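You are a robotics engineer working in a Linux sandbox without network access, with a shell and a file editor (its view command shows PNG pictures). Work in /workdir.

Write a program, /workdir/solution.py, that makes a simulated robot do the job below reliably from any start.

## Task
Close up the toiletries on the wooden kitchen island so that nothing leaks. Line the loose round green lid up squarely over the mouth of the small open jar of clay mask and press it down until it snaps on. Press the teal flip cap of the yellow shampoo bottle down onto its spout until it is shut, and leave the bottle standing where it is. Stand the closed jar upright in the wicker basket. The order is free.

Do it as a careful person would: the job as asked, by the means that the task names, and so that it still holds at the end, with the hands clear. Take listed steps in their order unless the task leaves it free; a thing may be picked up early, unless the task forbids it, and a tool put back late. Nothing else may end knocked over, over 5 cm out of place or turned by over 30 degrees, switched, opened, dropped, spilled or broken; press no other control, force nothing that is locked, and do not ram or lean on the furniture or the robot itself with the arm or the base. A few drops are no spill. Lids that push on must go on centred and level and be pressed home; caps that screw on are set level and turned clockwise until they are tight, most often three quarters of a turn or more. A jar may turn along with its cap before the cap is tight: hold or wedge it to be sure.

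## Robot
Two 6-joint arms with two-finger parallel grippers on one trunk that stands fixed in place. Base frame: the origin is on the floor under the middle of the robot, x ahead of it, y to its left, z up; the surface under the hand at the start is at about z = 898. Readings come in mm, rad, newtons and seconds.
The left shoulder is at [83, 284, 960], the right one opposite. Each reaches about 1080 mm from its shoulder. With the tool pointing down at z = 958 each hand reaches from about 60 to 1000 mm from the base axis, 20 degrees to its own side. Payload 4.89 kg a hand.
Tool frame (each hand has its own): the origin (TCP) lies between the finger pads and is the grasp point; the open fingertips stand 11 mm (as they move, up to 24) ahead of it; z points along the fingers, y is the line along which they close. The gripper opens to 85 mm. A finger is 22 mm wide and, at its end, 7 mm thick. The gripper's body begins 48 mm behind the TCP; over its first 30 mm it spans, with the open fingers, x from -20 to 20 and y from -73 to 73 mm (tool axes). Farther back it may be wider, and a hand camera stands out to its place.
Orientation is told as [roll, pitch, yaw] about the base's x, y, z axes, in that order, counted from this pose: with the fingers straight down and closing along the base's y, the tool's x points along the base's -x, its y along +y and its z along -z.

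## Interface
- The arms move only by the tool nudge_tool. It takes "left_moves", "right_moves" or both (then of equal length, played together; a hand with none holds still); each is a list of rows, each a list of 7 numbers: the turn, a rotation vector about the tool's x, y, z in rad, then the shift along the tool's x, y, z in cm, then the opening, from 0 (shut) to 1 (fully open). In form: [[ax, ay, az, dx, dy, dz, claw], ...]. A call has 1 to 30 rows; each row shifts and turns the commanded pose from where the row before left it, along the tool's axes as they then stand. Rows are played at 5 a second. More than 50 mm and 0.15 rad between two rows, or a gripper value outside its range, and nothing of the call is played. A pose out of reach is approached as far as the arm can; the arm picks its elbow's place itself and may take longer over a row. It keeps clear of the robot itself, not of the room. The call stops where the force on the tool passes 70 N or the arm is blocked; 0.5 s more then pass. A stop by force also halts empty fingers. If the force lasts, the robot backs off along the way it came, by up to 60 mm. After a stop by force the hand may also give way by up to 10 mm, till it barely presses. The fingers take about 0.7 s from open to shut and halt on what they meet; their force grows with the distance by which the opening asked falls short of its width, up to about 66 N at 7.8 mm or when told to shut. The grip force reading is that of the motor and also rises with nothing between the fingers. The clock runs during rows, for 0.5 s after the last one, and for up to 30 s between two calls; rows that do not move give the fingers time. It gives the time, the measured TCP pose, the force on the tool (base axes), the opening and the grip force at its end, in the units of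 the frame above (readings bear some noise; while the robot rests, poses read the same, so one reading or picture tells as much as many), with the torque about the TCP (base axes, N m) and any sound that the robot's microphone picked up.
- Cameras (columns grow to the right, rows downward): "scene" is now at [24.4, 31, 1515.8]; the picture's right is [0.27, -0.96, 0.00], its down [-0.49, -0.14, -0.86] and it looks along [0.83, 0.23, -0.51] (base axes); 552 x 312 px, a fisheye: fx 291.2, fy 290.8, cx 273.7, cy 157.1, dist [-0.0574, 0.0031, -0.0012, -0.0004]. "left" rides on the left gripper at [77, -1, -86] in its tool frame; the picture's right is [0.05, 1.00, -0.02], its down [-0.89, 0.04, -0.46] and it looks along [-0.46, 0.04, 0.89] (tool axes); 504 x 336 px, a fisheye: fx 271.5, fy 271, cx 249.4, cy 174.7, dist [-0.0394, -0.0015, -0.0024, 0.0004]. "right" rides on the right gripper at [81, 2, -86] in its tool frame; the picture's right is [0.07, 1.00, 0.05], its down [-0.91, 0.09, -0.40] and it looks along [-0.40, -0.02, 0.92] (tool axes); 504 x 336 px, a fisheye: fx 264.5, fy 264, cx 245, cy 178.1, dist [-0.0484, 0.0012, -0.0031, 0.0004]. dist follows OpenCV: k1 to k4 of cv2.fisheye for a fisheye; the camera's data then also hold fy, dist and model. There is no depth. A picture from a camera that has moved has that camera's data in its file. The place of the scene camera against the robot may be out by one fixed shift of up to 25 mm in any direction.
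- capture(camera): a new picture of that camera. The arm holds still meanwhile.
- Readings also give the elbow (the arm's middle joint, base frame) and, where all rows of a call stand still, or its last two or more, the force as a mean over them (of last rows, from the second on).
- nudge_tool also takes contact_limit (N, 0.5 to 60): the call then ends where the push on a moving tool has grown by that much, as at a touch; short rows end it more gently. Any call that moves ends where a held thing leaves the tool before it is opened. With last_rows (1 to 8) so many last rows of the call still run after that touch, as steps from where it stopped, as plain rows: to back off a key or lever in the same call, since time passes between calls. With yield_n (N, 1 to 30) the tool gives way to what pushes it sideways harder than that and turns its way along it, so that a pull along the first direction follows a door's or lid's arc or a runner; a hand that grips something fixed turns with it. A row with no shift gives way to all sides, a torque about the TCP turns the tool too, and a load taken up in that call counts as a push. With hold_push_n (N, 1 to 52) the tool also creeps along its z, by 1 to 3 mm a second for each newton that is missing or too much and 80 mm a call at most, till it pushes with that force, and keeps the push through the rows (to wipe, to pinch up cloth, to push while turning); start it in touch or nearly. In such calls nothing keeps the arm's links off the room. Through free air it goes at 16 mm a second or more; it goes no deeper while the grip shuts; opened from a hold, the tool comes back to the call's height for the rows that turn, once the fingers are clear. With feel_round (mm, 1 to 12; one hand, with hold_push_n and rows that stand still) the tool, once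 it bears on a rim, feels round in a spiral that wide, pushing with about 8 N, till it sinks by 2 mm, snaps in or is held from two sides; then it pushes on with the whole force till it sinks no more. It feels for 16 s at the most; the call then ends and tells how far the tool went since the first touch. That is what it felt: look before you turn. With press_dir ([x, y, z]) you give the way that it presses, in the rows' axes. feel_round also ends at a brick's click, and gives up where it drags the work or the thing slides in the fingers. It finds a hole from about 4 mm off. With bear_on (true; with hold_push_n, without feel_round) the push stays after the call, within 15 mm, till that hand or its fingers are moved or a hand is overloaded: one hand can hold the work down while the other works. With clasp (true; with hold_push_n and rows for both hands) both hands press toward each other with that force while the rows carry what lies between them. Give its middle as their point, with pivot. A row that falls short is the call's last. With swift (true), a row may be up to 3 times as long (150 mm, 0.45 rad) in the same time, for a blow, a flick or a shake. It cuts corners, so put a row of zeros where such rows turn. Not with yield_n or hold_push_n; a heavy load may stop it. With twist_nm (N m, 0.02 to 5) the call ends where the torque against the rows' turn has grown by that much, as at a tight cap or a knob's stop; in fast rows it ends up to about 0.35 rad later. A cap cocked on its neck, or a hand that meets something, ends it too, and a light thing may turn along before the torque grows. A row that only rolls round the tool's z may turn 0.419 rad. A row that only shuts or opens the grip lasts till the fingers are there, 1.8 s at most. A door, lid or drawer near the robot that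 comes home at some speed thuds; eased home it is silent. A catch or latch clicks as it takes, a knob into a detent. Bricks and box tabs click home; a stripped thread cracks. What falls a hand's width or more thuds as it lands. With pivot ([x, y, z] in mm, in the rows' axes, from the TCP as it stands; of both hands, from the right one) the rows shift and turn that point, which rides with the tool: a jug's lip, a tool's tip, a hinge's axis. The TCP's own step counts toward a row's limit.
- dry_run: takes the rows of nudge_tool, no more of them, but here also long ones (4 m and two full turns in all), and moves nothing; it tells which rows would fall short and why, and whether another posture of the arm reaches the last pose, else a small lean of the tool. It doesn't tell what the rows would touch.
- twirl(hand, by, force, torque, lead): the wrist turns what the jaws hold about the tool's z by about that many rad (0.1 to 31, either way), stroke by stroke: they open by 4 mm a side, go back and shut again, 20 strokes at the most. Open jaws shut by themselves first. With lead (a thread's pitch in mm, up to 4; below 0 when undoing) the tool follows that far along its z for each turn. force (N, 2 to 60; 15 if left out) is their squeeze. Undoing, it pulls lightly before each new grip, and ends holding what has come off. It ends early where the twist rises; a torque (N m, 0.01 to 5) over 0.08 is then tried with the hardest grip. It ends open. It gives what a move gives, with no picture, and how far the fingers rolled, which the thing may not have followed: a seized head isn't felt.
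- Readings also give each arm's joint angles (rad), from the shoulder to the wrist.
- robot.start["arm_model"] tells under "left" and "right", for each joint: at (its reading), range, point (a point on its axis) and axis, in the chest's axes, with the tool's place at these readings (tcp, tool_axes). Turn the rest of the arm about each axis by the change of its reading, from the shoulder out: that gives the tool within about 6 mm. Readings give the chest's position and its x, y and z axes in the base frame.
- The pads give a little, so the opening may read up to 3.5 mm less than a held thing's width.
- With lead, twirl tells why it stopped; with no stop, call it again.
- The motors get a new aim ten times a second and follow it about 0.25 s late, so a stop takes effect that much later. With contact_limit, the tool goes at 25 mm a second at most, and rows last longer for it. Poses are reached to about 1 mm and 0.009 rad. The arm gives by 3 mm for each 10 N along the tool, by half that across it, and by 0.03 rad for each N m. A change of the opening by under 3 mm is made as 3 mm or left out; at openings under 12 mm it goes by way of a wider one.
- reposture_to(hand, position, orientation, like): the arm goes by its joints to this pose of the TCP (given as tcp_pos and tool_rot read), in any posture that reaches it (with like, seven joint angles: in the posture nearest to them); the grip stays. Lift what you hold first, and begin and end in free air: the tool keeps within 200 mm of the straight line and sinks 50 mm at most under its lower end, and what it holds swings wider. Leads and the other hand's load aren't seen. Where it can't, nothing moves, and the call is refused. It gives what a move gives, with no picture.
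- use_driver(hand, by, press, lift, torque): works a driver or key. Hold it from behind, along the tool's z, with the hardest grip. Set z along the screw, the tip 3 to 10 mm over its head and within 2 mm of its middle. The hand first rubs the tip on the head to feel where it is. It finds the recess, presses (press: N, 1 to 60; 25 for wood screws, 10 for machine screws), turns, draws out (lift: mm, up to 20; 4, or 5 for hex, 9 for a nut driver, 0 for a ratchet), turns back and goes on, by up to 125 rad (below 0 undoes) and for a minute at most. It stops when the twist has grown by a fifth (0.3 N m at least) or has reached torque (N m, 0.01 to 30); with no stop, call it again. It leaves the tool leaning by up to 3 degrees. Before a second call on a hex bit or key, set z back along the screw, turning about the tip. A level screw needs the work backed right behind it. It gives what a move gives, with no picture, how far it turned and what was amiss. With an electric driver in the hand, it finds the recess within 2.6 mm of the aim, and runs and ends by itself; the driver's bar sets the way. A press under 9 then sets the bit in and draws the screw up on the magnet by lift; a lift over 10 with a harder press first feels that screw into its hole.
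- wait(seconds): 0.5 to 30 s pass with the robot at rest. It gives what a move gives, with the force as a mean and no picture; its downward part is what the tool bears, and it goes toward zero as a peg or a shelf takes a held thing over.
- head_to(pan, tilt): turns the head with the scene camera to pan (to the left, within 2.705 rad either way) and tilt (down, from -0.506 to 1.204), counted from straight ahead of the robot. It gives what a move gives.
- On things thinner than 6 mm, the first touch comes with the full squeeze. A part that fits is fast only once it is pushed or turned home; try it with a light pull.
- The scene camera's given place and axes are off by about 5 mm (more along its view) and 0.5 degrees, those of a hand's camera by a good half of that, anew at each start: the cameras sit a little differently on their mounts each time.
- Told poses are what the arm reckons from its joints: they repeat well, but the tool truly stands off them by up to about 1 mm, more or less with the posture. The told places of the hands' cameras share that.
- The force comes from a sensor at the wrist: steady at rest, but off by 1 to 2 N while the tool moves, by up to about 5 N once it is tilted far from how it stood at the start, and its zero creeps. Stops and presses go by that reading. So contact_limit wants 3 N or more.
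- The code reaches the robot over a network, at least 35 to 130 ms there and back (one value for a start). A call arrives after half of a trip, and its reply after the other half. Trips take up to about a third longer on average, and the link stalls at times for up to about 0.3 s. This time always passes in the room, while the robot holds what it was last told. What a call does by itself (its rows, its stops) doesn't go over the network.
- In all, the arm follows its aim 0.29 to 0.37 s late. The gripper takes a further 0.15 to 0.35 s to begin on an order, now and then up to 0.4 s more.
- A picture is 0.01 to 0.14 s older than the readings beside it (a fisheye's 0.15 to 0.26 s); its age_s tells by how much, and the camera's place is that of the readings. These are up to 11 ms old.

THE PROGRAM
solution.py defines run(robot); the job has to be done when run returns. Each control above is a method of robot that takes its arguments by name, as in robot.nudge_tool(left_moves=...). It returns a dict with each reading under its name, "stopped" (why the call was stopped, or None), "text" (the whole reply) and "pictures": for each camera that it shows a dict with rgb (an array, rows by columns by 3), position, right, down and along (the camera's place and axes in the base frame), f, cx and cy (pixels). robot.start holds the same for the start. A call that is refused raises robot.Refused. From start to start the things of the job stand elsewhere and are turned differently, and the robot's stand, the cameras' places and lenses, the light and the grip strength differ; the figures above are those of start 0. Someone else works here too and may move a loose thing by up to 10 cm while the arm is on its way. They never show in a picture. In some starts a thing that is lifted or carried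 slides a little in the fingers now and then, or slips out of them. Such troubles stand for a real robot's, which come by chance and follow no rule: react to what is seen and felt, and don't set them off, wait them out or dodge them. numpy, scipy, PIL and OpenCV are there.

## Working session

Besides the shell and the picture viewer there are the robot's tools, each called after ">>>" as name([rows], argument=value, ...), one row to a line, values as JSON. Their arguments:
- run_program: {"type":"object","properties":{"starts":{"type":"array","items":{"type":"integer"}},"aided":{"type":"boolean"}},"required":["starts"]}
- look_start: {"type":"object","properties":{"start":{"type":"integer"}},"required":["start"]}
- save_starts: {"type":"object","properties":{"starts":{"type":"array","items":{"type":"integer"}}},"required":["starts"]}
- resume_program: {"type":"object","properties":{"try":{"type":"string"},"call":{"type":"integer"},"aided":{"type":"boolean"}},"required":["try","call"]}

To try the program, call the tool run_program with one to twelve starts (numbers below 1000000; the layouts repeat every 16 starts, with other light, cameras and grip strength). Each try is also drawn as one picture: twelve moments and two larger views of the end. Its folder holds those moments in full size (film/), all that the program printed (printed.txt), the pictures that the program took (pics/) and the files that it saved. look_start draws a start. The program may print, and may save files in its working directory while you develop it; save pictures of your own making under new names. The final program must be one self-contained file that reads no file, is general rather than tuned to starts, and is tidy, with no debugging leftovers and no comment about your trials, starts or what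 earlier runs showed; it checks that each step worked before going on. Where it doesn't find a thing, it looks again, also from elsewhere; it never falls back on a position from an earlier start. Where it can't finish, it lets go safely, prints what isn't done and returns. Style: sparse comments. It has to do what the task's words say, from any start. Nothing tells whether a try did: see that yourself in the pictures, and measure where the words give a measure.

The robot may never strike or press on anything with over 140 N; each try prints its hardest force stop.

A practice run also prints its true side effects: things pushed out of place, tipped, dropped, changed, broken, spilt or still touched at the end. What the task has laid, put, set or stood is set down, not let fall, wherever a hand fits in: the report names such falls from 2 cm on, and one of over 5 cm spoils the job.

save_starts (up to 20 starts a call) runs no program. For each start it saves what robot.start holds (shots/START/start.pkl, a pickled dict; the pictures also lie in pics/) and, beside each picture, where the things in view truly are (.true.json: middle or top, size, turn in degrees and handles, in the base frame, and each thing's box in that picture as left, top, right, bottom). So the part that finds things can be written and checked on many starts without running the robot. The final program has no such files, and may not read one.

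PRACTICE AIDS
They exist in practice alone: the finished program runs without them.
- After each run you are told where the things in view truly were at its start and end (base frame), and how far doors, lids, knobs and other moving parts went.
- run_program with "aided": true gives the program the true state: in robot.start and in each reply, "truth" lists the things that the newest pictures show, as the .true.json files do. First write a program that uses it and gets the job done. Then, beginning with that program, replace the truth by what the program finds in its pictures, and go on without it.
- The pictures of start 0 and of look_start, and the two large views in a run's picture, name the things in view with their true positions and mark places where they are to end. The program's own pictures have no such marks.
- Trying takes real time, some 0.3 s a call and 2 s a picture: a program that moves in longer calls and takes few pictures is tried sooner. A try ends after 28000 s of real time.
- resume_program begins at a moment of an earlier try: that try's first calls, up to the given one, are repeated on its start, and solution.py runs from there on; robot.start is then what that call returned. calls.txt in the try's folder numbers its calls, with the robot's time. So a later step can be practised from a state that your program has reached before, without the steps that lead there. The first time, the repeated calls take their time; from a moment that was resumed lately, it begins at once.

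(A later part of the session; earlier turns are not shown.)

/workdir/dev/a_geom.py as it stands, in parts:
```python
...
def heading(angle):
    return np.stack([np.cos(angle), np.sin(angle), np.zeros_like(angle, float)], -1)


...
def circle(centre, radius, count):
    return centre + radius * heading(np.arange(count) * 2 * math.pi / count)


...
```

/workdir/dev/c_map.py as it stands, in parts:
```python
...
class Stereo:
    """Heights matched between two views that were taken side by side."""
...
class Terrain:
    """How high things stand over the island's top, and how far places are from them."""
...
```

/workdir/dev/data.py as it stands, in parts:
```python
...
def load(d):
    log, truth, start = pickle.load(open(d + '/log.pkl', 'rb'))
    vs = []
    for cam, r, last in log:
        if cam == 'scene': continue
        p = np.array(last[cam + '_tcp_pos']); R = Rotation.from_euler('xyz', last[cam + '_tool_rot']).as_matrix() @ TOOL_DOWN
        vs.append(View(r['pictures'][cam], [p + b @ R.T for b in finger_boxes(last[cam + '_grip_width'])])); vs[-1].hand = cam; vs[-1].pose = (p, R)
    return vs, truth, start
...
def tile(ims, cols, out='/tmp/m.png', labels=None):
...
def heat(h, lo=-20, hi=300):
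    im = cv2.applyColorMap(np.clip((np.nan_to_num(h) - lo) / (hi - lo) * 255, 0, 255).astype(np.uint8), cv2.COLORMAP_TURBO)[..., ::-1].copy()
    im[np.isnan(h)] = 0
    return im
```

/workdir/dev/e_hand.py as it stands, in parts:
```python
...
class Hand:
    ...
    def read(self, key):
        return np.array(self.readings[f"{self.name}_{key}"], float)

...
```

>>> run_program(starts=[4,103,106,13,0,115,11,8], aided=true)

```text
start 4: the program ran to its end; ended at 114 s after 75 calls; force stops 0; side effects: none; picture: runs/009_start4/film.png
truly, at the start (base frame, mm): clay mask jar middle [653.0, -119.0, 917.0], turned -74.0 degrees; junior shampoo bottle flip lid middle [856.0, 63.0, 1101.0], turned to 131.2 degrees (shut 0.0, open 150.0); cart basket top [912.0, -259.0, 899.0], turned 120.0 degrees; spaghetti box middle [676.0, 113.0, 1023.0], turned -115.0 degrees; lid middle [530.0, -87.0, 897.0], turned -46.0 degrees
truly, at the end (base frame, mm): clay mask jar middle [653.0, -119.0, 917.0], turned -74.0 degrees; junior shampoo bottle flip lid middle [856.0, 63.0, 1101.0], turned to 131.2 degrees (shut 0.0, open 150.0)
truly, parts that move: junior shampoo bottle flip lid turns from 0 (shut) to 150 (open) degrees: 131.2 at the start, 131.2 to 131.2 on the way, 131.2 at the end; right island basket slides from 0 (shut) to 240 (open) mm: 0 at the start, 0 to 0 on the way, 0 at the end; left island basket slides from 0 (shut) to 240 (open) mm: 0 at the start, 0 to 0 on the way, 0 at the end
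cpu 0.487186769 [False, False, False, False, False, False, False, False]
898.0475865494831 [893.0, 902.0] [900, 898, 899, 900, 898, 888, 887, 896]
right lid 5.9 51.9
right jar 19.6 29.5
cap 8.1
cap 15.4

start 103: the program crashed; ended at 87 s after 61 calls; force stops 0; side effects: none; picture: runs/009_start103/film.png
truly, at the start (base frame, mm): clay mask jar middle [838.0, 125.0, 934.0], turned 86.0 degrees; junior shampoo bottle flip lid middle [924.0, 222.0, 1113.0], turned to 148.0 degrees (shut 0.0, open 150.0); lid middle [532.0, -78.0, 914.0], turned -45.0 degrees
truly, at the end (base frame, mm): clay mask jar middle [838.0, 125.0, 934.0], turned 86.0 degrees; junior shampoo bottle flip lid middle [924.0, 222.0, 1113.0], turned to 148.0 degrees (shut 0.0, open 150.0); lid middle [532.0, -78.0, 914.0], turned -45.0 degrees; ground coffee tub middle [722.0, -3.0, 979.0], turned -82.0 degrees; right island basket middle [550.0, -102.0, 706.0], slid to 0.0 (shut 0.0, open 240.0); left island basket middle [772.0, 88.0, 706.0], slid to 0.0 (shut 0.0, open 240.0); wicker basket middle [904.0, -329.0, 976.0], turned -172.0 degrees
truly, parts that move: junior shampoo bottle flip lid turns from 0 (shut) to 150 (open) degrees: 148 at the start, 148 to 148 on the way, 148 at the end; right island basket slides from 0 (shut) to 240 (open) mm: 0 at the start, 0 to 0 on the way, 0 at the end; left island basket slides from 0 (shut) to 240 (open) mm: 0 at the start, 0 to 0 on the way, 0 at the end
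cpu 0.4512947140000003 [False, False, False, False, False, False, False, False]
915.0781870475549 [909.0, 919.0] [914, 916, 915, 916, 915, 908, 915, 915]
left lid 6.6 51.3
left jar inf -inf
Traceback (most recent call last):
  File "solution.py", line 570, in run
    try: work(robot)
         ~~~~^^^^^^^
  File "solution.py", line 601, in work
    pl.travel(h, tcps[0], R); h.picture()
    ~~~~~~~~~^^^^^^^^^^^^^^^
  File "solution.py", line 495, in travel
    raise Trouble("a place is out of reach")
<run_path>.Trouble: a place is out of reach

start 106: the program ran to its end; ended at 111 s after 75 calls; force stops 0; side effects: none; picture: runs/009_start106/film.png
truly, at the start (base frame, mm): clay mask jar middle [624.0, -181.0, 921.0], turned 176.0 degrees; junior shampoo bottle flip lid middle [947.0, 61.0, 1112.0], turned to 103.3 degrees (shut 0.0, open 150.0); cart basket top [1020.0, -274.0, 902.0], turned 49.0 degrees
truly, at the end (base frame, mm): clay mask jar middle [624.0, -181.0, 921.0], turned 176.0 degrees; junior shampoo bottle flip lid middle [947.0, 61.0, 1112.0], turned to 103.3 degrees (shut 0.0, open 150.0)
truly, parts that move: junior shampoo bottle flip lid turns from 0 (shut) to 150 (open) degrees: 103.3 at the start, 103.3 to 103.3 on the way, 103.3 at the end; right island basket slides from 0 (shut) to 240 (open) mm: 0 at the start, 0 to 0 on the way, 0 at the end; left island basket slides from 0 (shut) to 240 (open) mm: 0 at the start, 0 to 0 on the way, 0 at the end
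cpu 0.48061679499999954 [False, False, False, False, False, False, False, False]
900.0 [897.0, 906.0] [901, 900, 900, 902, 901, 895, 900, 900]
right lid 5.2 50.4
right jar 1.7 52.5
cap 26.3
cap 15.3

start 13: the program ran to its end; ended at 112 s after 75 calls; force stops 0; side effects: none; picture: runs/009_start13/film.png
truly, at the start (base frame, mm): clay mask jar middle [723.0, -13.0, 925.0], turned -12.0 degrees; junior shampoo bottle flip lid middle [982.0, -46.0, 1107.0], turned to 139.2 degrees (shut 0.0, open 150.0); pineapple can middle [621.0, -246.0, 955.0], turned 84.0 degrees
truly, at the end (base frame, mm): clay mask jar middle [723.0, -13.0, 925.0], turned -12.0 degrees; junior shampoo bottle flip lid middle [982.0, -46.0, 1107.0], turned to 139.2 degrees (shut 0.0, open 150.0)
truly, parts that move: junior shampoo bottle flip lid turns from 0 (shut) to 150 (open) degrees: 139.2 at the start, 139.2 to 139.2 on the way, 139.2 at the end; right island basket slides from 0 (shut) to 240 (open) mm: 0 at the start, 0 to 0 on the way, 0 at the end; left island basket slides from 0 (shut) to 240 (open) mm: 0 at the start, 0 to 0 on the way, 0 at the end
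cpu 0.46208396300000043 [False, False, False, False, False, False, False, False]
900.9729354288321 [900.0, 910.0] [900, 901, 900, 900, 902, 905, 913, 909]
right lid 23.4 29.0
right jar 5.9 39.9
cap 21.2
cap 13.2

start 0: the program ran to its end; ended at 106 s after 74 calls; force stops 0; side effects: none; picture: runs/009_start0/film.png
truly, at the start (base frame, mm): clay mask jar middle [736.0, 425.0, 922.0], turned -27.0 degrees; junior shampoo bottle flip lid middle [875.0, 423.0, 1112.0], turned to 110.0 degrees (shut 0.0, open 150.0); lid middle [540.0, 51.0, 903.0], turned -35.0 degrees
truly, at the end (base frame, mm): clay mask jar middle [776.0, 372.0, 922.0], turned -27.0 degrees; junior shampoo bottle flip lid middle [875.0, 423.0, 1112.0], turned to 110.0 degrees (shut 0.0, open 150.0); cart basket top [870.0, 35.0, 904.0], turned -26.0 degrees
truly, parts that move: junior shampoo bottle flip lid turns from 0 (shut) to 150 (open) degrees: 110 at the start, 110 to 110 on the way, 110 at the end; right island basket slides from 0 (shut) to 240 (open) mm: 0 at the start, 0 to 0 on the way, 0 at the end; left island basket slides from 0 (shut) to 240 (open) mm: 0 at the start, 0 to 0 on the way, 0 at the end
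cpu 0.4889767669999996 [False, False, False, False, False, False, False, False]
900.9689344296396 [898.0, 907.0] [899, 900, 897, 898, 904, 901, 902, 914]
left lid 5.9 69.2
left jar 33.6 22.1
cap 3.4
cap 16.0

start 115: the program ran to its end; ended at 110 s after 74 calls; force stops 0; side effects: none; picture: runs/009_start115/film.png
truly, at the start (base frame, mm): clay mask jar middle [815.0, 282.0, 919.0], turned 177.0 degrees; junior shampoo bottle flip lid middle [968.0, 288.0, 1104.0], turned to 129.7 degrees (shut 0.0, open 150.0); cart basket top [1006.0, -247.0, 900.0], turned -138.0 degrees; lid middle [570.0, -45.0, 899.0], turned -47.0 degrees
truly, at the end (base frame, mm): clay mask jar middle [815.0, 282.0, 919.0], turned 177.0 degrees; junior shampoo bottle flip lid middle [968.0, 288.0, 1104.0], turned to 129.7 degrees (shut 0.0, open 150.0)
truly, parts that move: junior shampoo bottle flip lid turns from 0 (shut) to 150 (open) degrees: 129.7 at the start, 129.7 to 129.7 on the way, 129.7 at the end; right island basket slides from 0 (shut) to 240 (open) mm: 0 at the start, 0 to 0 on the way, 0 at the end; left island basket slides from 0 (shut) to 240 (open) mm: 0 at the start, 0 to 0 on the way, 0 at the end
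cpu 0.49798931000000035 [False, False, False, False, False, False, False, False]
886.0374122680316 [895.0, 904.0] [886, 886, 885, 887, 887, 886, 894, 897]
left lid 8.2 53.2
left jar 17.4 31.6
cap 2.5
cap 11.6

start 11: the program crashed; ended at 78 s after 56 calls; force stops 1, the hardest at 70 N; side effects: none; picture: runs/009_start11/film.png
truly, at the start (base frame, mm): clay mask jar middle [535.0, 273.0, 917.0], turned 82.0 degrees; junior shampoo bottle flip lid middle [680.0, 413.0, 1101.0], turned to 131.4 degrees (shut 0.0, open 150.0); cart basket top [767.0, -72.0, 898.0], turned 76.0 degrees; lid middle [544.0, 86.0, 897.0], turned -33.0 degrees; junior shampoo bottle middle [656.0, 384.0, 990.0], turned -38.0 degrees
truly, at the end (base frame, mm): clay mask jar middle [535.0, 273.0, 917.0], turned 82.0 degrees; junior shampoo bottle flip lid middle [680.0, 413.0, 1101.0], turned to 131.4 degrees (shut 0.0, open 150.0); cart basket top [767.0, -72.0, 898.0], turned 76.0 degrees; lid middle [544.0, 86.0, 897.0], turned -33.0 degrees; wicker basket middle [767.0, -72.0, 962.0], turned 76.0 degrees; junior shampoo bottle middle [656.0, 384.0, 990.0], turned -38.0 degrees; right island basket middle [551.0, 65.0, 688.0], slid to 0.0 (shut 0.0, open 240.0); left island basket middle [731.0, 295.0, 688.0], slid to 0.0 (shut 0.0, open 240.0); bag of penne middle [869.0, 384.0, 1002.0], turned 137.0 degrees
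truly, parts that move: junior shampoo bottle flip lid turns from 0 (shut) to 150 (open) degrees: 131.4 at the start, 131.4 to 131.4 on the way, 131.4 at the end; right island basket slides from 0 (shut) to 240 (open) mm: 0 at the start, 0 to 0 on the way, 0 at the end; left island basket slides from 0 (shut) to 240 (open) mm: 0 at the start, 0 to 0 on the way, 0 at the end
cpu 0.4700912260000001 [False, False, False, False, False, False, False, False]
895.0672811015947 [892.0, 902.0] [888, 888, 896, 887, 897, 894, 897, 895]
left lid inf -15.7
Traceback (most recent call last):
  File "solution.py", line 570, in run
    try: work(robot)
         ~~~~^^^^^^^
  File "solution.py", line 601, in work
    pl.travel(h, tcps[0], R); h.picture()
    ~~~~~~~~~^^^^^^^^^^^^^^^
  File "solution.py", line 506, in travel
    raise Trouble(f"the arm was stopped on its way: {stopped}")
<run_path>.Trouble: the arm was stopped on its way: stopped in row 22 (left hand): the force on the tool passed its limit at 70 N (the readings are from after the stop); the commanded pose is now the measured one

start 8: the program crashed; ended at 91 s after 63 calls; force stops 0; side effects: none; picture: runs/009_start8/film.png
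truly, at the start (base frame, mm): clay mask jar middle [681.0, -222.0, 924.0], turned 177.0 degrees; junior shampoo bottle flip lid middle [875.0, -32.0, 1108.0], turned to 132.7 degrees (shut 0.0, open 150.0); cart basket top [866.0, -376.0, 905.0], turned -48.0 degrees; lid middle [535.0, -172.0, 904.0], turned -52.0 degrees
truly, at the end (base frame, mm): clay mask jar middle [681.0, -222.0, 924.0], turned 177.0 degrees; junior shampoo bottle flip lid middle [875.0, -32.0, 1108.0], turned to 132.7 degrees (shut 0.0, open 150.0); lid middle [535.0, -172.0, 904.0], turned -52.0 degrees; right island basket middle [547.0, -187.0, 696.0], slid to 0.0 (shut 0.0, open 240.0); junior shampoo bottle middle [845.0, -55.0, 997.0], turned -52.0 degrees; left island basket middle [777.0, -7.0, 696.0], slid to 0.0 (shut 0.0, open 240.0); wicker basket middle [866.0, -376.0, 967.0], turned -48.0 degrees
truly, parts that move: junior shampoo bottle flip lid turns from 0 (shut) to 150 (open) degrees: 132.7 at the start, 132.7 to 132.7 on the way, 132.7 at the end; right island basket slides from 0 (shut) to 240 (open) mm: 0 at the start, 0 to 0 on the way, 0 at the end; left island basket slides from 0 (shut) to 240 (open) mm: 0 at the start, 0 to 0 on the way, 0 at the end
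cpu 0.5200495580000002 [False, False, False, False, False, False, False, False]
901.9561869812559 [900.0, 909.0] [902, 901, 901, 901, 914, 901, 914, 904]
left lid 7.2 57.3
left jar inf -inf
Traceback (most recent call last):
  File "solution.py", line 570, in run
    try: work(robot)
         ~~~~^^^^^^^
  File "solution.py", line 601, in work
    pl.travel(h, tcps[0], R); h.picture()
    ~~~~~~~~~^^^^^^^^^^^^^^^
  File "solution.py", line 495, in travel
    raise Trouble("a place is out of reach")
<run_path>.Trouble: a place is out of reach
```

```bash
cd /workdir && cat >> dev/data.py <<'E'
def runs(*ids): return sorted([d for i in ids for d in glob.glob(f'/workdir/runs/{i:03d}_start*') if os.path.exists(d + '/log.pkl')], key=lambda d: int(d.split('start')[1]))
def drawmap(ter, T=None, k=3):
    im = cv2.resize(heat(ter.heights), None, fx=k, fy=k, interpolation=cv2.INTER_NEAREST)
    def px(p): return (((np.asarray(p)[..., :2] - ter.LOW) / ter.CELL + .5) * k)[..., ::-1].astype(np.int32)
    for n, t in (T or {}).items():
        if 'size' in t and 'centre' in t:
            a = math.radians(t['yaw']); c = np.array(t['centre'])
            if t['size'][0] == t['size'][1]: P = circle(c, t['size'][0] / 2, 20)
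            else: P = np.array([c + heading(a) * i * t['size'][0] / 2 + heading(a + math.pi / 2) * j * t['size'][1] / 2 for i, j in ((1, 1), (1, -1), (-1, -1), (-1, 1))])
            cv2.polylines(im, [px(P).copy()], True, (255, 255, 255), 1)
    return im[::-1, ::-1][:, 25 * k:-15 * k]
E
cat > /tmp/t.py <<'E'
exec(open('/workdir/dev/data.py').read())
ims=[];L=[]
for d in runs(9):
    vs,T,_=load(d)
    pairs=[Stereo(vs[2*k],vs[2*k+1],900) for k in range(8)]
    t=time.time();ter=Terrain(pairs,T['lid']['foot_top_z'][0]);print(time.time()-t)
    ims.append(drawmap(ter,T));L.append(d.split('start')[1])
tile(ims,4,labels=L)
log=pickle.load(open('/workdir/runs/009_start0/log.pkl','rb'))[0]
for c,r,last in log[-8:]: print(c,last['clock'],last['left_tcp_pos'],[t['centre'] for t in r['truth'] if 'jar' in t['name']])
E
python3 /tmp/t.py
```

```text
0.4120659828186035
0.3321652412414551
0.3439817428588867
0.26817965507507324
0.3274075984954834
0.341505765914917
0.36239194869995117
0.29829931259155273
right 66.1 [331.0, 521.0, 1339.6] [[736.0, 425.0, 922.0]]
right 68.5 [331.1, 520.9, 1339.6] [[736.0, 425.0, 922.0]]
left 80.7 [490.0, 27.2, 998.0] [[736.0, 425.0, 922.0]]
left 83.4 [540.0, 51.8, 946.9] [[736.0, 425.0, 922.0]]
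left 89.4 [695.2, 388.7, 1038.0] [[736.0, 425.0, 922.0]]
left 92.2 [735.9, 424.3, 985.6] [[776.0, 372.0, 922.0]]
left 96.6 [840.5, 386.2, 1155.6] [[776.0, 372.0, 922.0]]
left 101.9 [830.3, 424.1, 1170.5] [[776.0, 372.0, 922.0]]
```

View /tmp/m.png

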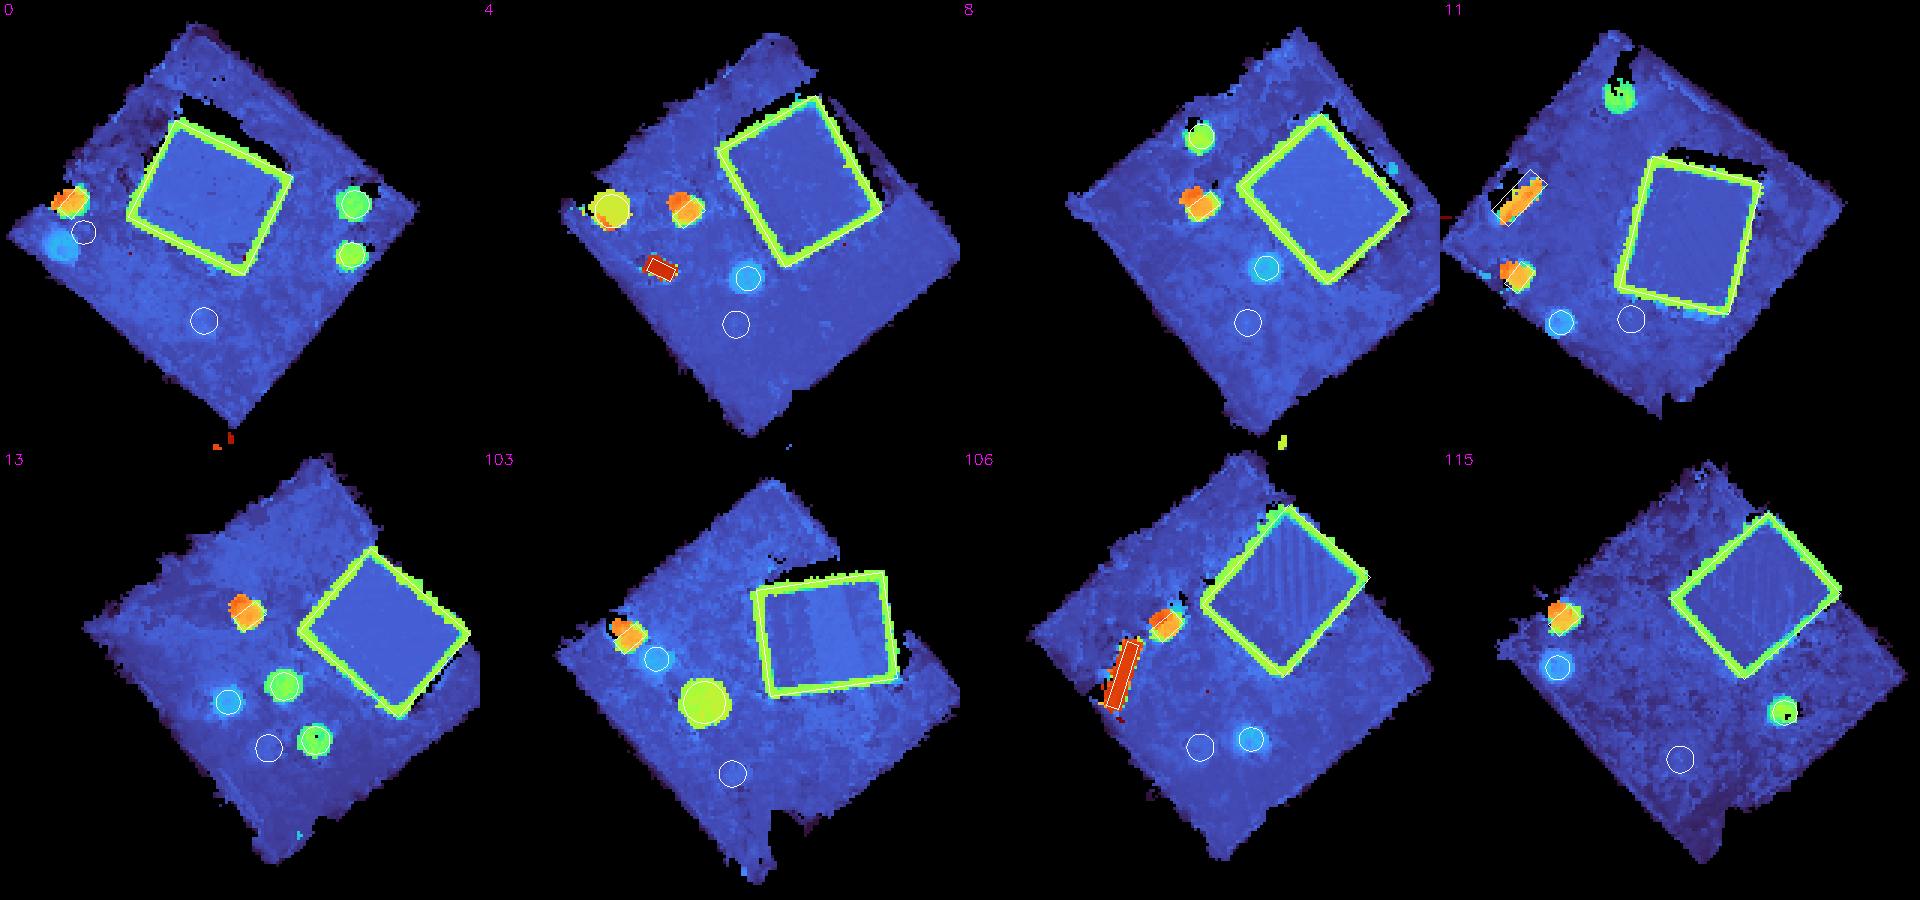

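View /workdir/runs/009_start11/film.png

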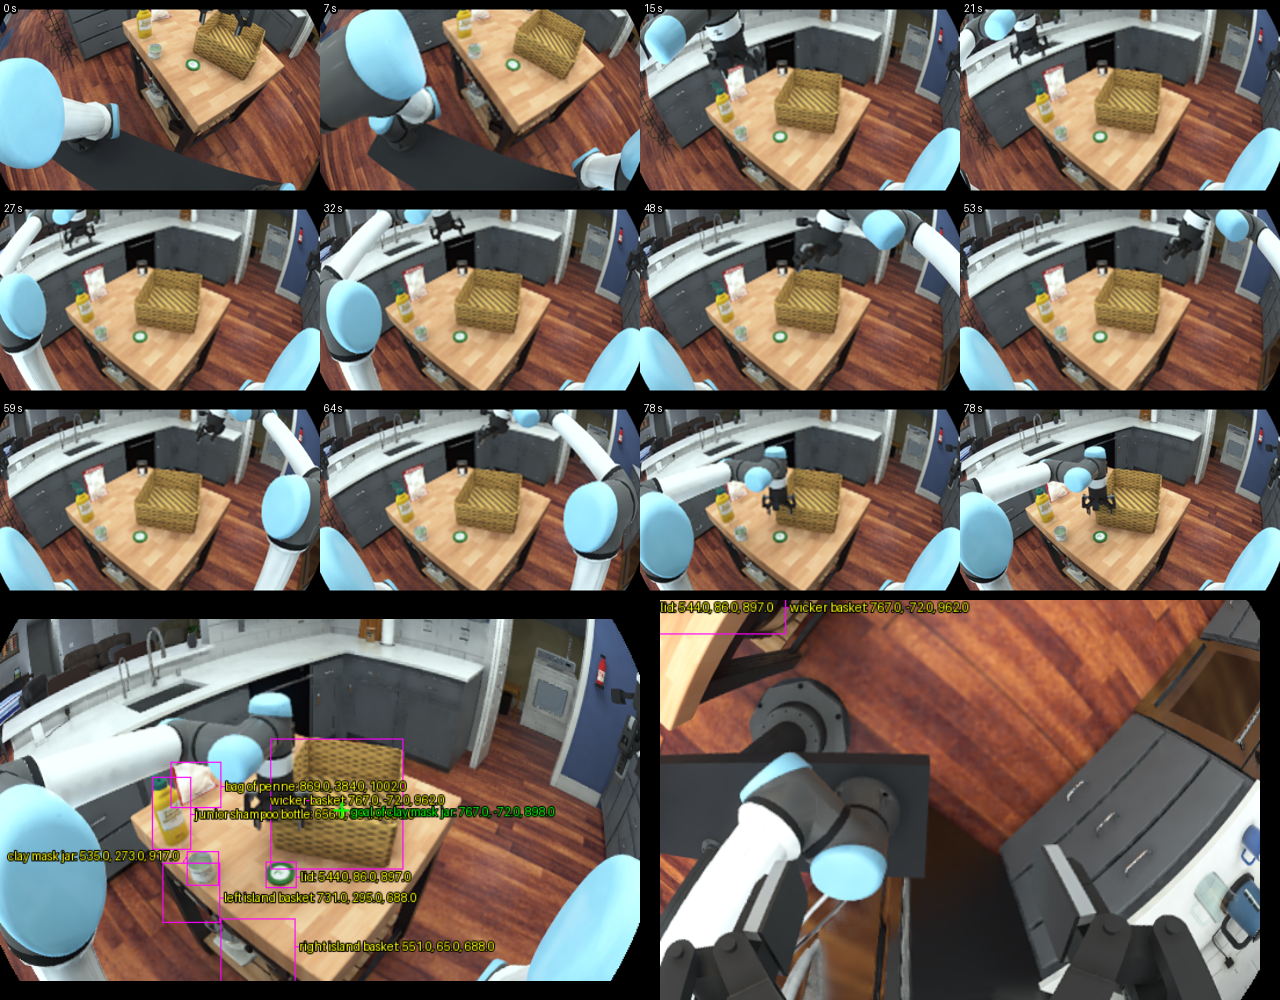

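```bash
cd /workdir && ls dev runs && cat dev/a_geom.py dev/b_view.py dev/c_map.py
```

```text
dev:
a_geom.py
b_view.py
base0.py
c_map.py
data.py
e1.py
e2.py
e3.py
e4.py
e5.py
e_hand.py
mock.py
mont.py
rec.py

runs:
003_start6
004_start6
005_start0
005_start1
005_start10
005_start11
005_start2
005_start3
005_start4
005_start5
005_start6
005_start7
005_start8
005_start9
006_start103
006_start104
006_start106
006_start109
006_start110
006_start114
006_start115
006_start12
006_start13
006_start14
006_start15
006_start16
007_start0
007_start1
007_start103
007_start106
007_start11
007_start115
007_start12
007_start13
007_start14
007_start4
007_start5
007_start6
008_start103
008_start4
009_start0
009_start103
009_start106
009_start11
009_start115
009_start13
009_start4
009_start8
"""Snap the lid on the clay mask jar, shut the shampoo's flip cap and stand the jar in the basket.

Lengths are in mm, angles in rad, places in the base frame.
"""
import itertools
import math

import cv2
import numpy as np
from scipy import ndimage, optimize
from scipy.spatial.transform import Rotation

HANDS = ("left", "right")
SIDE = {"left": 1.0, "right": -1.0}
UP = np.array([0.0, 0.0, 1.0])
TOOL_DOWN = np.diag([-1.0, 1.0, -1.0])
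OPEN = 85.0
ROUGH_LEVEL = 900.0
TALLEST = 300.0
LEAST_GAP = 4.0

# Nominal sizes; the pictures refine them.
LID_RADIUS, LID_HEIGHT, LABEL_RADIUS = 36.0, 9.5, 22.0
JAR_RADIUS, JAR_HEIGHT, CLAY_HEIGHT, CLOSED_HEIGHT = 32.0, 49.0, 37.0, 53.0


class Trouble(Exception):
    """A step did not work."""


# ---------------------------------------------------------------- geometry

def unit(v):
    return v / np.linalg.norm(v, axis=-1, keepdims=True)


def heading(angle):
    return np.stack([np.cos(angle), np.sin(angle), np.zeros_like(angle, float)], -1)


def turn(vector):
    return Rotation.from_rotvec(vector).as_matrix()


def turn_between(a, b):
    return Rotation.from_matrix(a.T @ b).as_rotvec()


def tool_axes(yaw, lean=0.0):
    """Fingers closing level, across `yaw`, and leaning from straight down toward `yaw`."""
    return turn(UP * yaw) @ turn([0.0, -lean, 0.0]) @ TOOL_DOWN


def at_height(point, z):
    return np.array([point[0], point[1], z], float)


def flat_distance(a, b):
    return np.linalg.norm(np.asarray(a)[..., :2] - np.asarray(b)[..., :2], axis=-1)


def circle(centre, radius, count):
    return centre + radius * heading(np.arange(count) * 2 * math.pi / count)


def fingertip(width):
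    """How far the fingertips stand ahead of the TCP at this opening."""
    return math.sqrt(57.0 ** 2 - (width / 2 - 6) ** 2) - 32.8


class Kinematics:
    """One arm, elbow up. A posture is (heading, shoulder, elbow, lean out, lean aside, roll)."""

    LOW = np.array([-2.0, -1.2, 0.25, -0.9, -1.1, -2.85])
    HIGH = np.array([2.0, 1.7, 2.6, 1.6, 1.1, 2.85])

    def __init__(self, model, chest):
        point, axis = np.array(model["point"]), np.array(model["axis"])
        tcp = np.array(model["tcp"])
        along, across = unit(tcp - point[6]), axis[1]

        def in_plane(v):
            return np.linalg.norm(v - across * (v @ across))

        self.base = point[0] + chest
        self.tool = (tcp - point[5]) @ along
        wrist = tcp - along * self.tool
        self.upper, self.fore = in_plane(point[3] - point[1]), in_plane(point[4] - point[3])
        self.neck = in_plane(wrist - point[4])
        self.offset = (wrist - point[0]) @ across

    def solve(self, tcp, axes, slack=0.0):
        """Postures for tool poses, NaN where out of reach."""
        x, z = axes[..., 0], axes[..., 2]
        wrist = tcp - z * self.tool - self.base
        with np.errstate(invalid="ignore"):
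            head = (np.arctan2(wrist[..., 1], wrist[..., 0])
                    - np.arcsin(self.offset / np.hypot(wrist[..., 0], wrist[..., 1])))
            out, across = heading(head), heading(head + math.pi / 2)
            neck = unit(np.cross(z, across))
            joint = wrist - neck * self.neck
            far, high = (joint * out).sum(-1), joint[..., 2]
            elbow = np.arccos((far ** 2 + high ** 2 - self.upper ** 2 - self.fore ** 2)
                              / (2 * self.upper * self.fore))
            shoulder = np.arctan2(far, high) - np.arctan2(self.fore * np.sin(elbow),
                                                          self.upper + self.fore * np.cos(elbow))
            q = np.stack([head, shoulder, elbow, np.arctan2(neck[..., 2], (neck * out).sum(-1)),
                          np.arcsin((z * across).sum(-1)),
                          np.arctan2((x * np.cross(neck, z)).sum(-1), -(x * neck).sum(-1))], -1)
            good = ((q >= self.LOW - slack) & (q <= self.HIGH + slack)).all(-1)
        return np.where(good[..., None], q, np.nan)

    def place(self, q):
        """TCP, tool axes and the points elbow, forearm's end, neck and wrist for postures."""
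        out, across = heading(q[..., 0]), heading(q[..., 0] + math.pi / 2)
        shoulder, elbow, lean, aside, roll = (q[..., i, None] for i in range(1, 6))
        middle = self.base + self.upper * (out * np.sin(shoulder) + UP * np.cos(shoulder))
        end = middle + self.fore * (out * np.sin(shoulder + elbow) + UP * np.cos(shoulder + elbow))
        neck = out * np.cos(lean) + UP * np.sin(lean)
        bend = end + across * self.offset
        wrist = bend + neck * self.neck
        z = np.cross(across, neck) * np.cos(aside) + across * np.sin(aside)
        x = np.cross(neck, z) * np.sin(roll) - neck * np.cos(roll)
        return wrist + z * self.tool, np.stack([x, np.cross(z, x), z], -1), (middle, end, bend, wrist)


# ---------------------------------------------------------------- pictures

def finger_boxes(width):
    """Corners, in the tool frame, of boxes that enclose the fingers and the palm."""
    half, tip = width / 2, fingertip(width)
    boxes = [list(itertools.product((-20, 20), (-40, 40), (-52, -70)))]
    for side in (-1, 1):
        joint = list(itertools.product((-19, 19), (side * (half + 6), side * (half + 27)), (tip - 38,)))
        boxes.append(list(itertools.product((-12, 12), (side * (half - 1), side * (half + 9)), (tip + 1, tip - 38)))
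                     + [(0.7 * x, y, z) for x, y, z in joint])
        boxes.append(joint + list(itertools.product((-19, 19), (side * 8, side * 72), (-72,))))
    return [np.array(box, float) for box in boxes]


class View:
    """A fisheye picture with its camera's place; `boxes` are parts of the robot that hide some of it."""

    def __init__(self, picture, boxes=()):
        self.rgb = np.asarray(picture["rgb"], np.float32)
        self.origin = np.array(picture["position"], float)
        self.axes = np.array([picture["right"], picture["down"], picture["along"]], float).T
        self.focal = np.array([picture["f"], picture.get("fy", picture["f"])])
        self.middle = np.array([picture["cx"], picture["cy"]])
        self.dist = np.array(picture["dist"], float)
        self.smooth = cv2.GaussianBlur(self.rgb, (0, 0), 0.9)
        rows, columns = np.indices(self.rgb.shape[:2])
        outer = np.hypot(columns - self.middle[0], rows - self.middle[1]) > 0.47 * self.rgb.shape[1]
        hidden = (outer & (self.smooth.max(-1) < 10)).astype(np.uint8)
        for box in boxes:
            edges = np.linspace(box[:, None], box[None], 5).reshape(-1, 3)
            cv2.fillConvexPoly(hidden, cv2.convexHull(self.project(edges).astype(np.int32)), 1)
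        self.clear = 1 - cv2.dilate(hidden, np.ones((7, 7), np.uint8)).astype(np.float32)

    def _bend(self, angle):
        k, square = self.dist, angle * angle
        return 1 + square * (k[0] + square * (k[1] + square * (k[2] + square * k[3])))

    def project(self, points):
        local = (points - self.origin) @ self.axes
        radius = np.maximum(np.hypot(local[..., 0], local[..., 1]), 1e-6)
        angle = np.minimum(np.arctan2(radius, local[..., 2]), 1.5)
        return local[..., :2] * (angle * self._bend(angle) / radius)[..., None] * self.focal + self.middle

    def rays(self, pixels):
        plane = (pixels - self.middle) / self.focal
        angle = bent = np.maximum(np.linalg.norm(plane, axis=-1, keepdims=True), 1e-9)
        for _ in range(6):
            angle = bent / self._bend(angle)
        return np.concatenate([plane / bent * np.sin(angle), np.cos(angle)], -1) @ self.axes.T

    def on_level(self, pixels, z):
        rays = self.rays(pixels)
        return self.origin + rays * ((z - self.origin[2]) / np.minimum(rays[..., 2:], -1e-3))

    def sample(self, image, points):
        """The image's values at these places, and which of the places show."""
        pixels = self.project(points)
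        return read_pixels(image, pixels), read_pixels(self.clear, pixels) > 0.99


def read_pixels(image, pixels):
    flat = pixels.reshape(-1, 2).astype(np.float32)
    padded = np.zeros((-(-len(flat) // 1024) * 1024, 2), np.float32)
    padded[:len(flat)] = flat
    values = cv2.remap(image, padded.reshape(-1, 1024, 2), None, cv2.INTER_LINEAR)
    return values.reshape((-1,) + image.shape[2:])[:len(flat)].reshape(pixels.shape[:-1] + image.shape[2:])


# ---------------------------------------------------------------- the map of the island

def level_grid(low, high, step, z=0.0):
    x, y = np.meshgrid(np.arange(low[0], high[0], step), np.arange(low[1], high[1], step), indexing="ij")
    return np.dstack([x, y, np.full(x.shape, z)]).astype(np.float32)


def largest_blob(mask):
    labels, count = ndimage.label(mask)
    if not count:
        return mask
    return labels == 1 + np.argmax(np.bincount(labels.ravel())[1:])


def island_middle(view, level):
    """Rough middle of the light wooden top in a picture of the scene camera."""
    grid = level_grid((250, -800), (1300, 800), 10, level)
    colour, shown = view.sample(view.smooth, grid)
    wood = shown & (colour[..., 0] > 1.25 * colour[..., 2])
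    if wood.sum() < 500:
        return None
    green = colour[..., 1].astype(np.uint8)
    light = cv2.threshold(green[wood], 0, 255, cv2.THRESH_OTSU)[0]
    top = largest_blob(ndimage.binary_opening(wood & (green > light), iterations=2))
    if top.sum() < 500:
        return None
    return np.percentile(grid[top], (5, 95), axis=0).mean(0)


class Stereo:
    """Heights matched between two views that were taken side by side."""

    STEP = 2.0

    def __init__(self, first, second, level):
        self.views, self.eye, self.level = [first, second], first.origin, level
        line = at_height(second.origin - first.origin, 0)
        self.axes = np.array([unit(line), np.cross(unit(line), UP)])
        self.half = np.array([340, 230])
        rows, columns = np.indices(2 * self.half[::-1])
        plane = at_height(self.eye, level) + (np.dstack([columns, rows]) - self.half) * self.STEP @ self.axes
        (a, shown_a), (b, shown_b) = (view.sample(view.smooth, plane) for view in (first, second))
        both = shown_a & shown_b
        b *= np.median(a[both] / np.maximum(b[both], 1), axis=0)
        a, b = (np.clip(image, 0, 255).astype(np.uint8) for image in (a, b))
        matcher = cv2.StereoSGBM_create(minDisparity=-26, numDisparities=96, blockSize=5, P1=300, P2=2400,
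                                        disp12MaxDiff=1, preFilterCap=63, uniquenessRatio=8,
                                        speckleWindowSize=120, speckleRange=1, mode=cv2.STEREO_SGBM_MODE_HH)
        shift = matcher.compute(a, b) / 16.0
        partner = np.clip(np.round(columns - shift).astype(int), 0, columns.shape[1] - 1)
        good = (shift > -26) & shown_a & shown_b[rows, partner]
        share = shift * self.STEP / (shift * self.STEP + np.linalg.norm(line))
        highest = ndimage.maximum_filter(np.where(good, level + share * (self.eye[2] - level), -np.inf), 5)
        self.z = np.where(good, highest, np.nan)
        self.points = (plane + share[..., None] * (self.eye - plane))[good]
        self.colours = a[good].astype(np.float32)

    def seen_behind(self, points):
        """The height of the surface that is seen along the ray through each point."""
        away = points - self.eye
        cell = (away @ self.axes.T) * ((self.level - self.eye[2]) / self.STEP / np.minimum(away[..., 2:], -1))
        cell = np.clip(np.round(cell + self.half), 0, 2 * self.half - 1).astype(int)
        inside = ((cell > 0) & (cell < 2 * self.half - 1)).all(-1)
        return np.where(inside, self.z[cell[..., 1], cell[..., 0]], np.nan)


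def commonest_height(pairs):
    z = np.concatenate([pair.points[::7, 2] for pair in pairs])
    counts, edges = np.histogram(z, np.arange(750, 1050, 10))
    return float(np.median(z[abs(z - edges[counts.argmax()] - 5) < 12]))


class Terrain:
    """How high things stand over the island's top, and how far places are from them."""

    CELL = 8.0
    LOW, HIGH = np.array([200.0, -800.0]), np.array([1400.0, 800.0])

    def __init__(self, pairs, level):
        self.level = level
        self.grid = level_grid(self.LOW, self.HIGH, self.CELL, level)
        heights = np.fmax.reduce([self._heights(pair, pairs) for pair in pairs])
        top = largest_blob(ndimage.binary_opening(abs(heights) < 20, iterations=2))
        island = np.zeros(top.shape, np.uint8)
        if top.any():
            corners = cv2.boxPoints(cv2.minAreaRect(cv2.findNonZero(top.astype(np.uint8))))
            cv2.fillConvexPoly(island, corners.astype(np.int32), 1)
        self.heights = np.where(ndimage.binary_dilation(island, iterations=12), heights, np.nan)
        self.distances = None
        self.leave_out([])

    def _heights(self, pair, pairs):
        points = pair.points[pair.points[:, 2] > self.level - 25]
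        points = points[((points[:, :2] > self.LOW) & (points[:, :2] < self.HIGH - self.CELL)).all(1)]
        raised = points[:, 2] > self.level + 12
        votes = np.zeros(len(points))
        for other in pairs:
            gap = points[raised, 2] - other.seen_behind(points[raised])
            votes[raised] += 1.0 * (abs(gap) < 14) - (gap > 14)
        points = points[~raised | (votes > 0)]
        cells = np.ravel_multi_index(self.cell(points), self.grid.shape[:2])
        order = np.lexsort((-points[:, 2], cells))
        cells, first, count = np.unique(cells[order], return_index=True, return_counts=True)
        heights = np.full(self.grid.shape[:2], np.nan)
        heights.flat[cells[count > 3]] = points[order[first[count > 3] + 3], 2] - self.level
        return heights

    def cell(self, points):
        index = np.round((points[..., :2] - self.LOW) / self.CELL).astype(int)
        return tuple(np.moveaxis(np.clip(index, 0, np.array(self.grid.shape[:2]) - 1), -1, 0))

    def leave_out(self, places):
        """Reckon the distances without the low things at these places, which are kept track of apart."""
        heights = np.nan_to_num(self.heights)
        for place in places:
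            heights[(flat_distance(self.grid, place) < 56) & (heights < 85)] = 0
        heights[heights < 22] = -1
        empty = np.arange(0, 440, self.CELL) > heights[..., None]
        empty[0, 0, 0] = False
        self.distances = ndimage.distance_transform_edt(empty, self.CELL).astype(np.float32)

    def distance(self, points):
        index = (points - at_height(self.LOW, self.level)) / self.CELL
        above = np.maximum(index[..., 2] - self.distances.shape[2], 0) * self.CELL
        return ndimage.map_coordinates(self.distances, np.moveaxis(index, -1, 0), order=1, mode="nearest") + above
```

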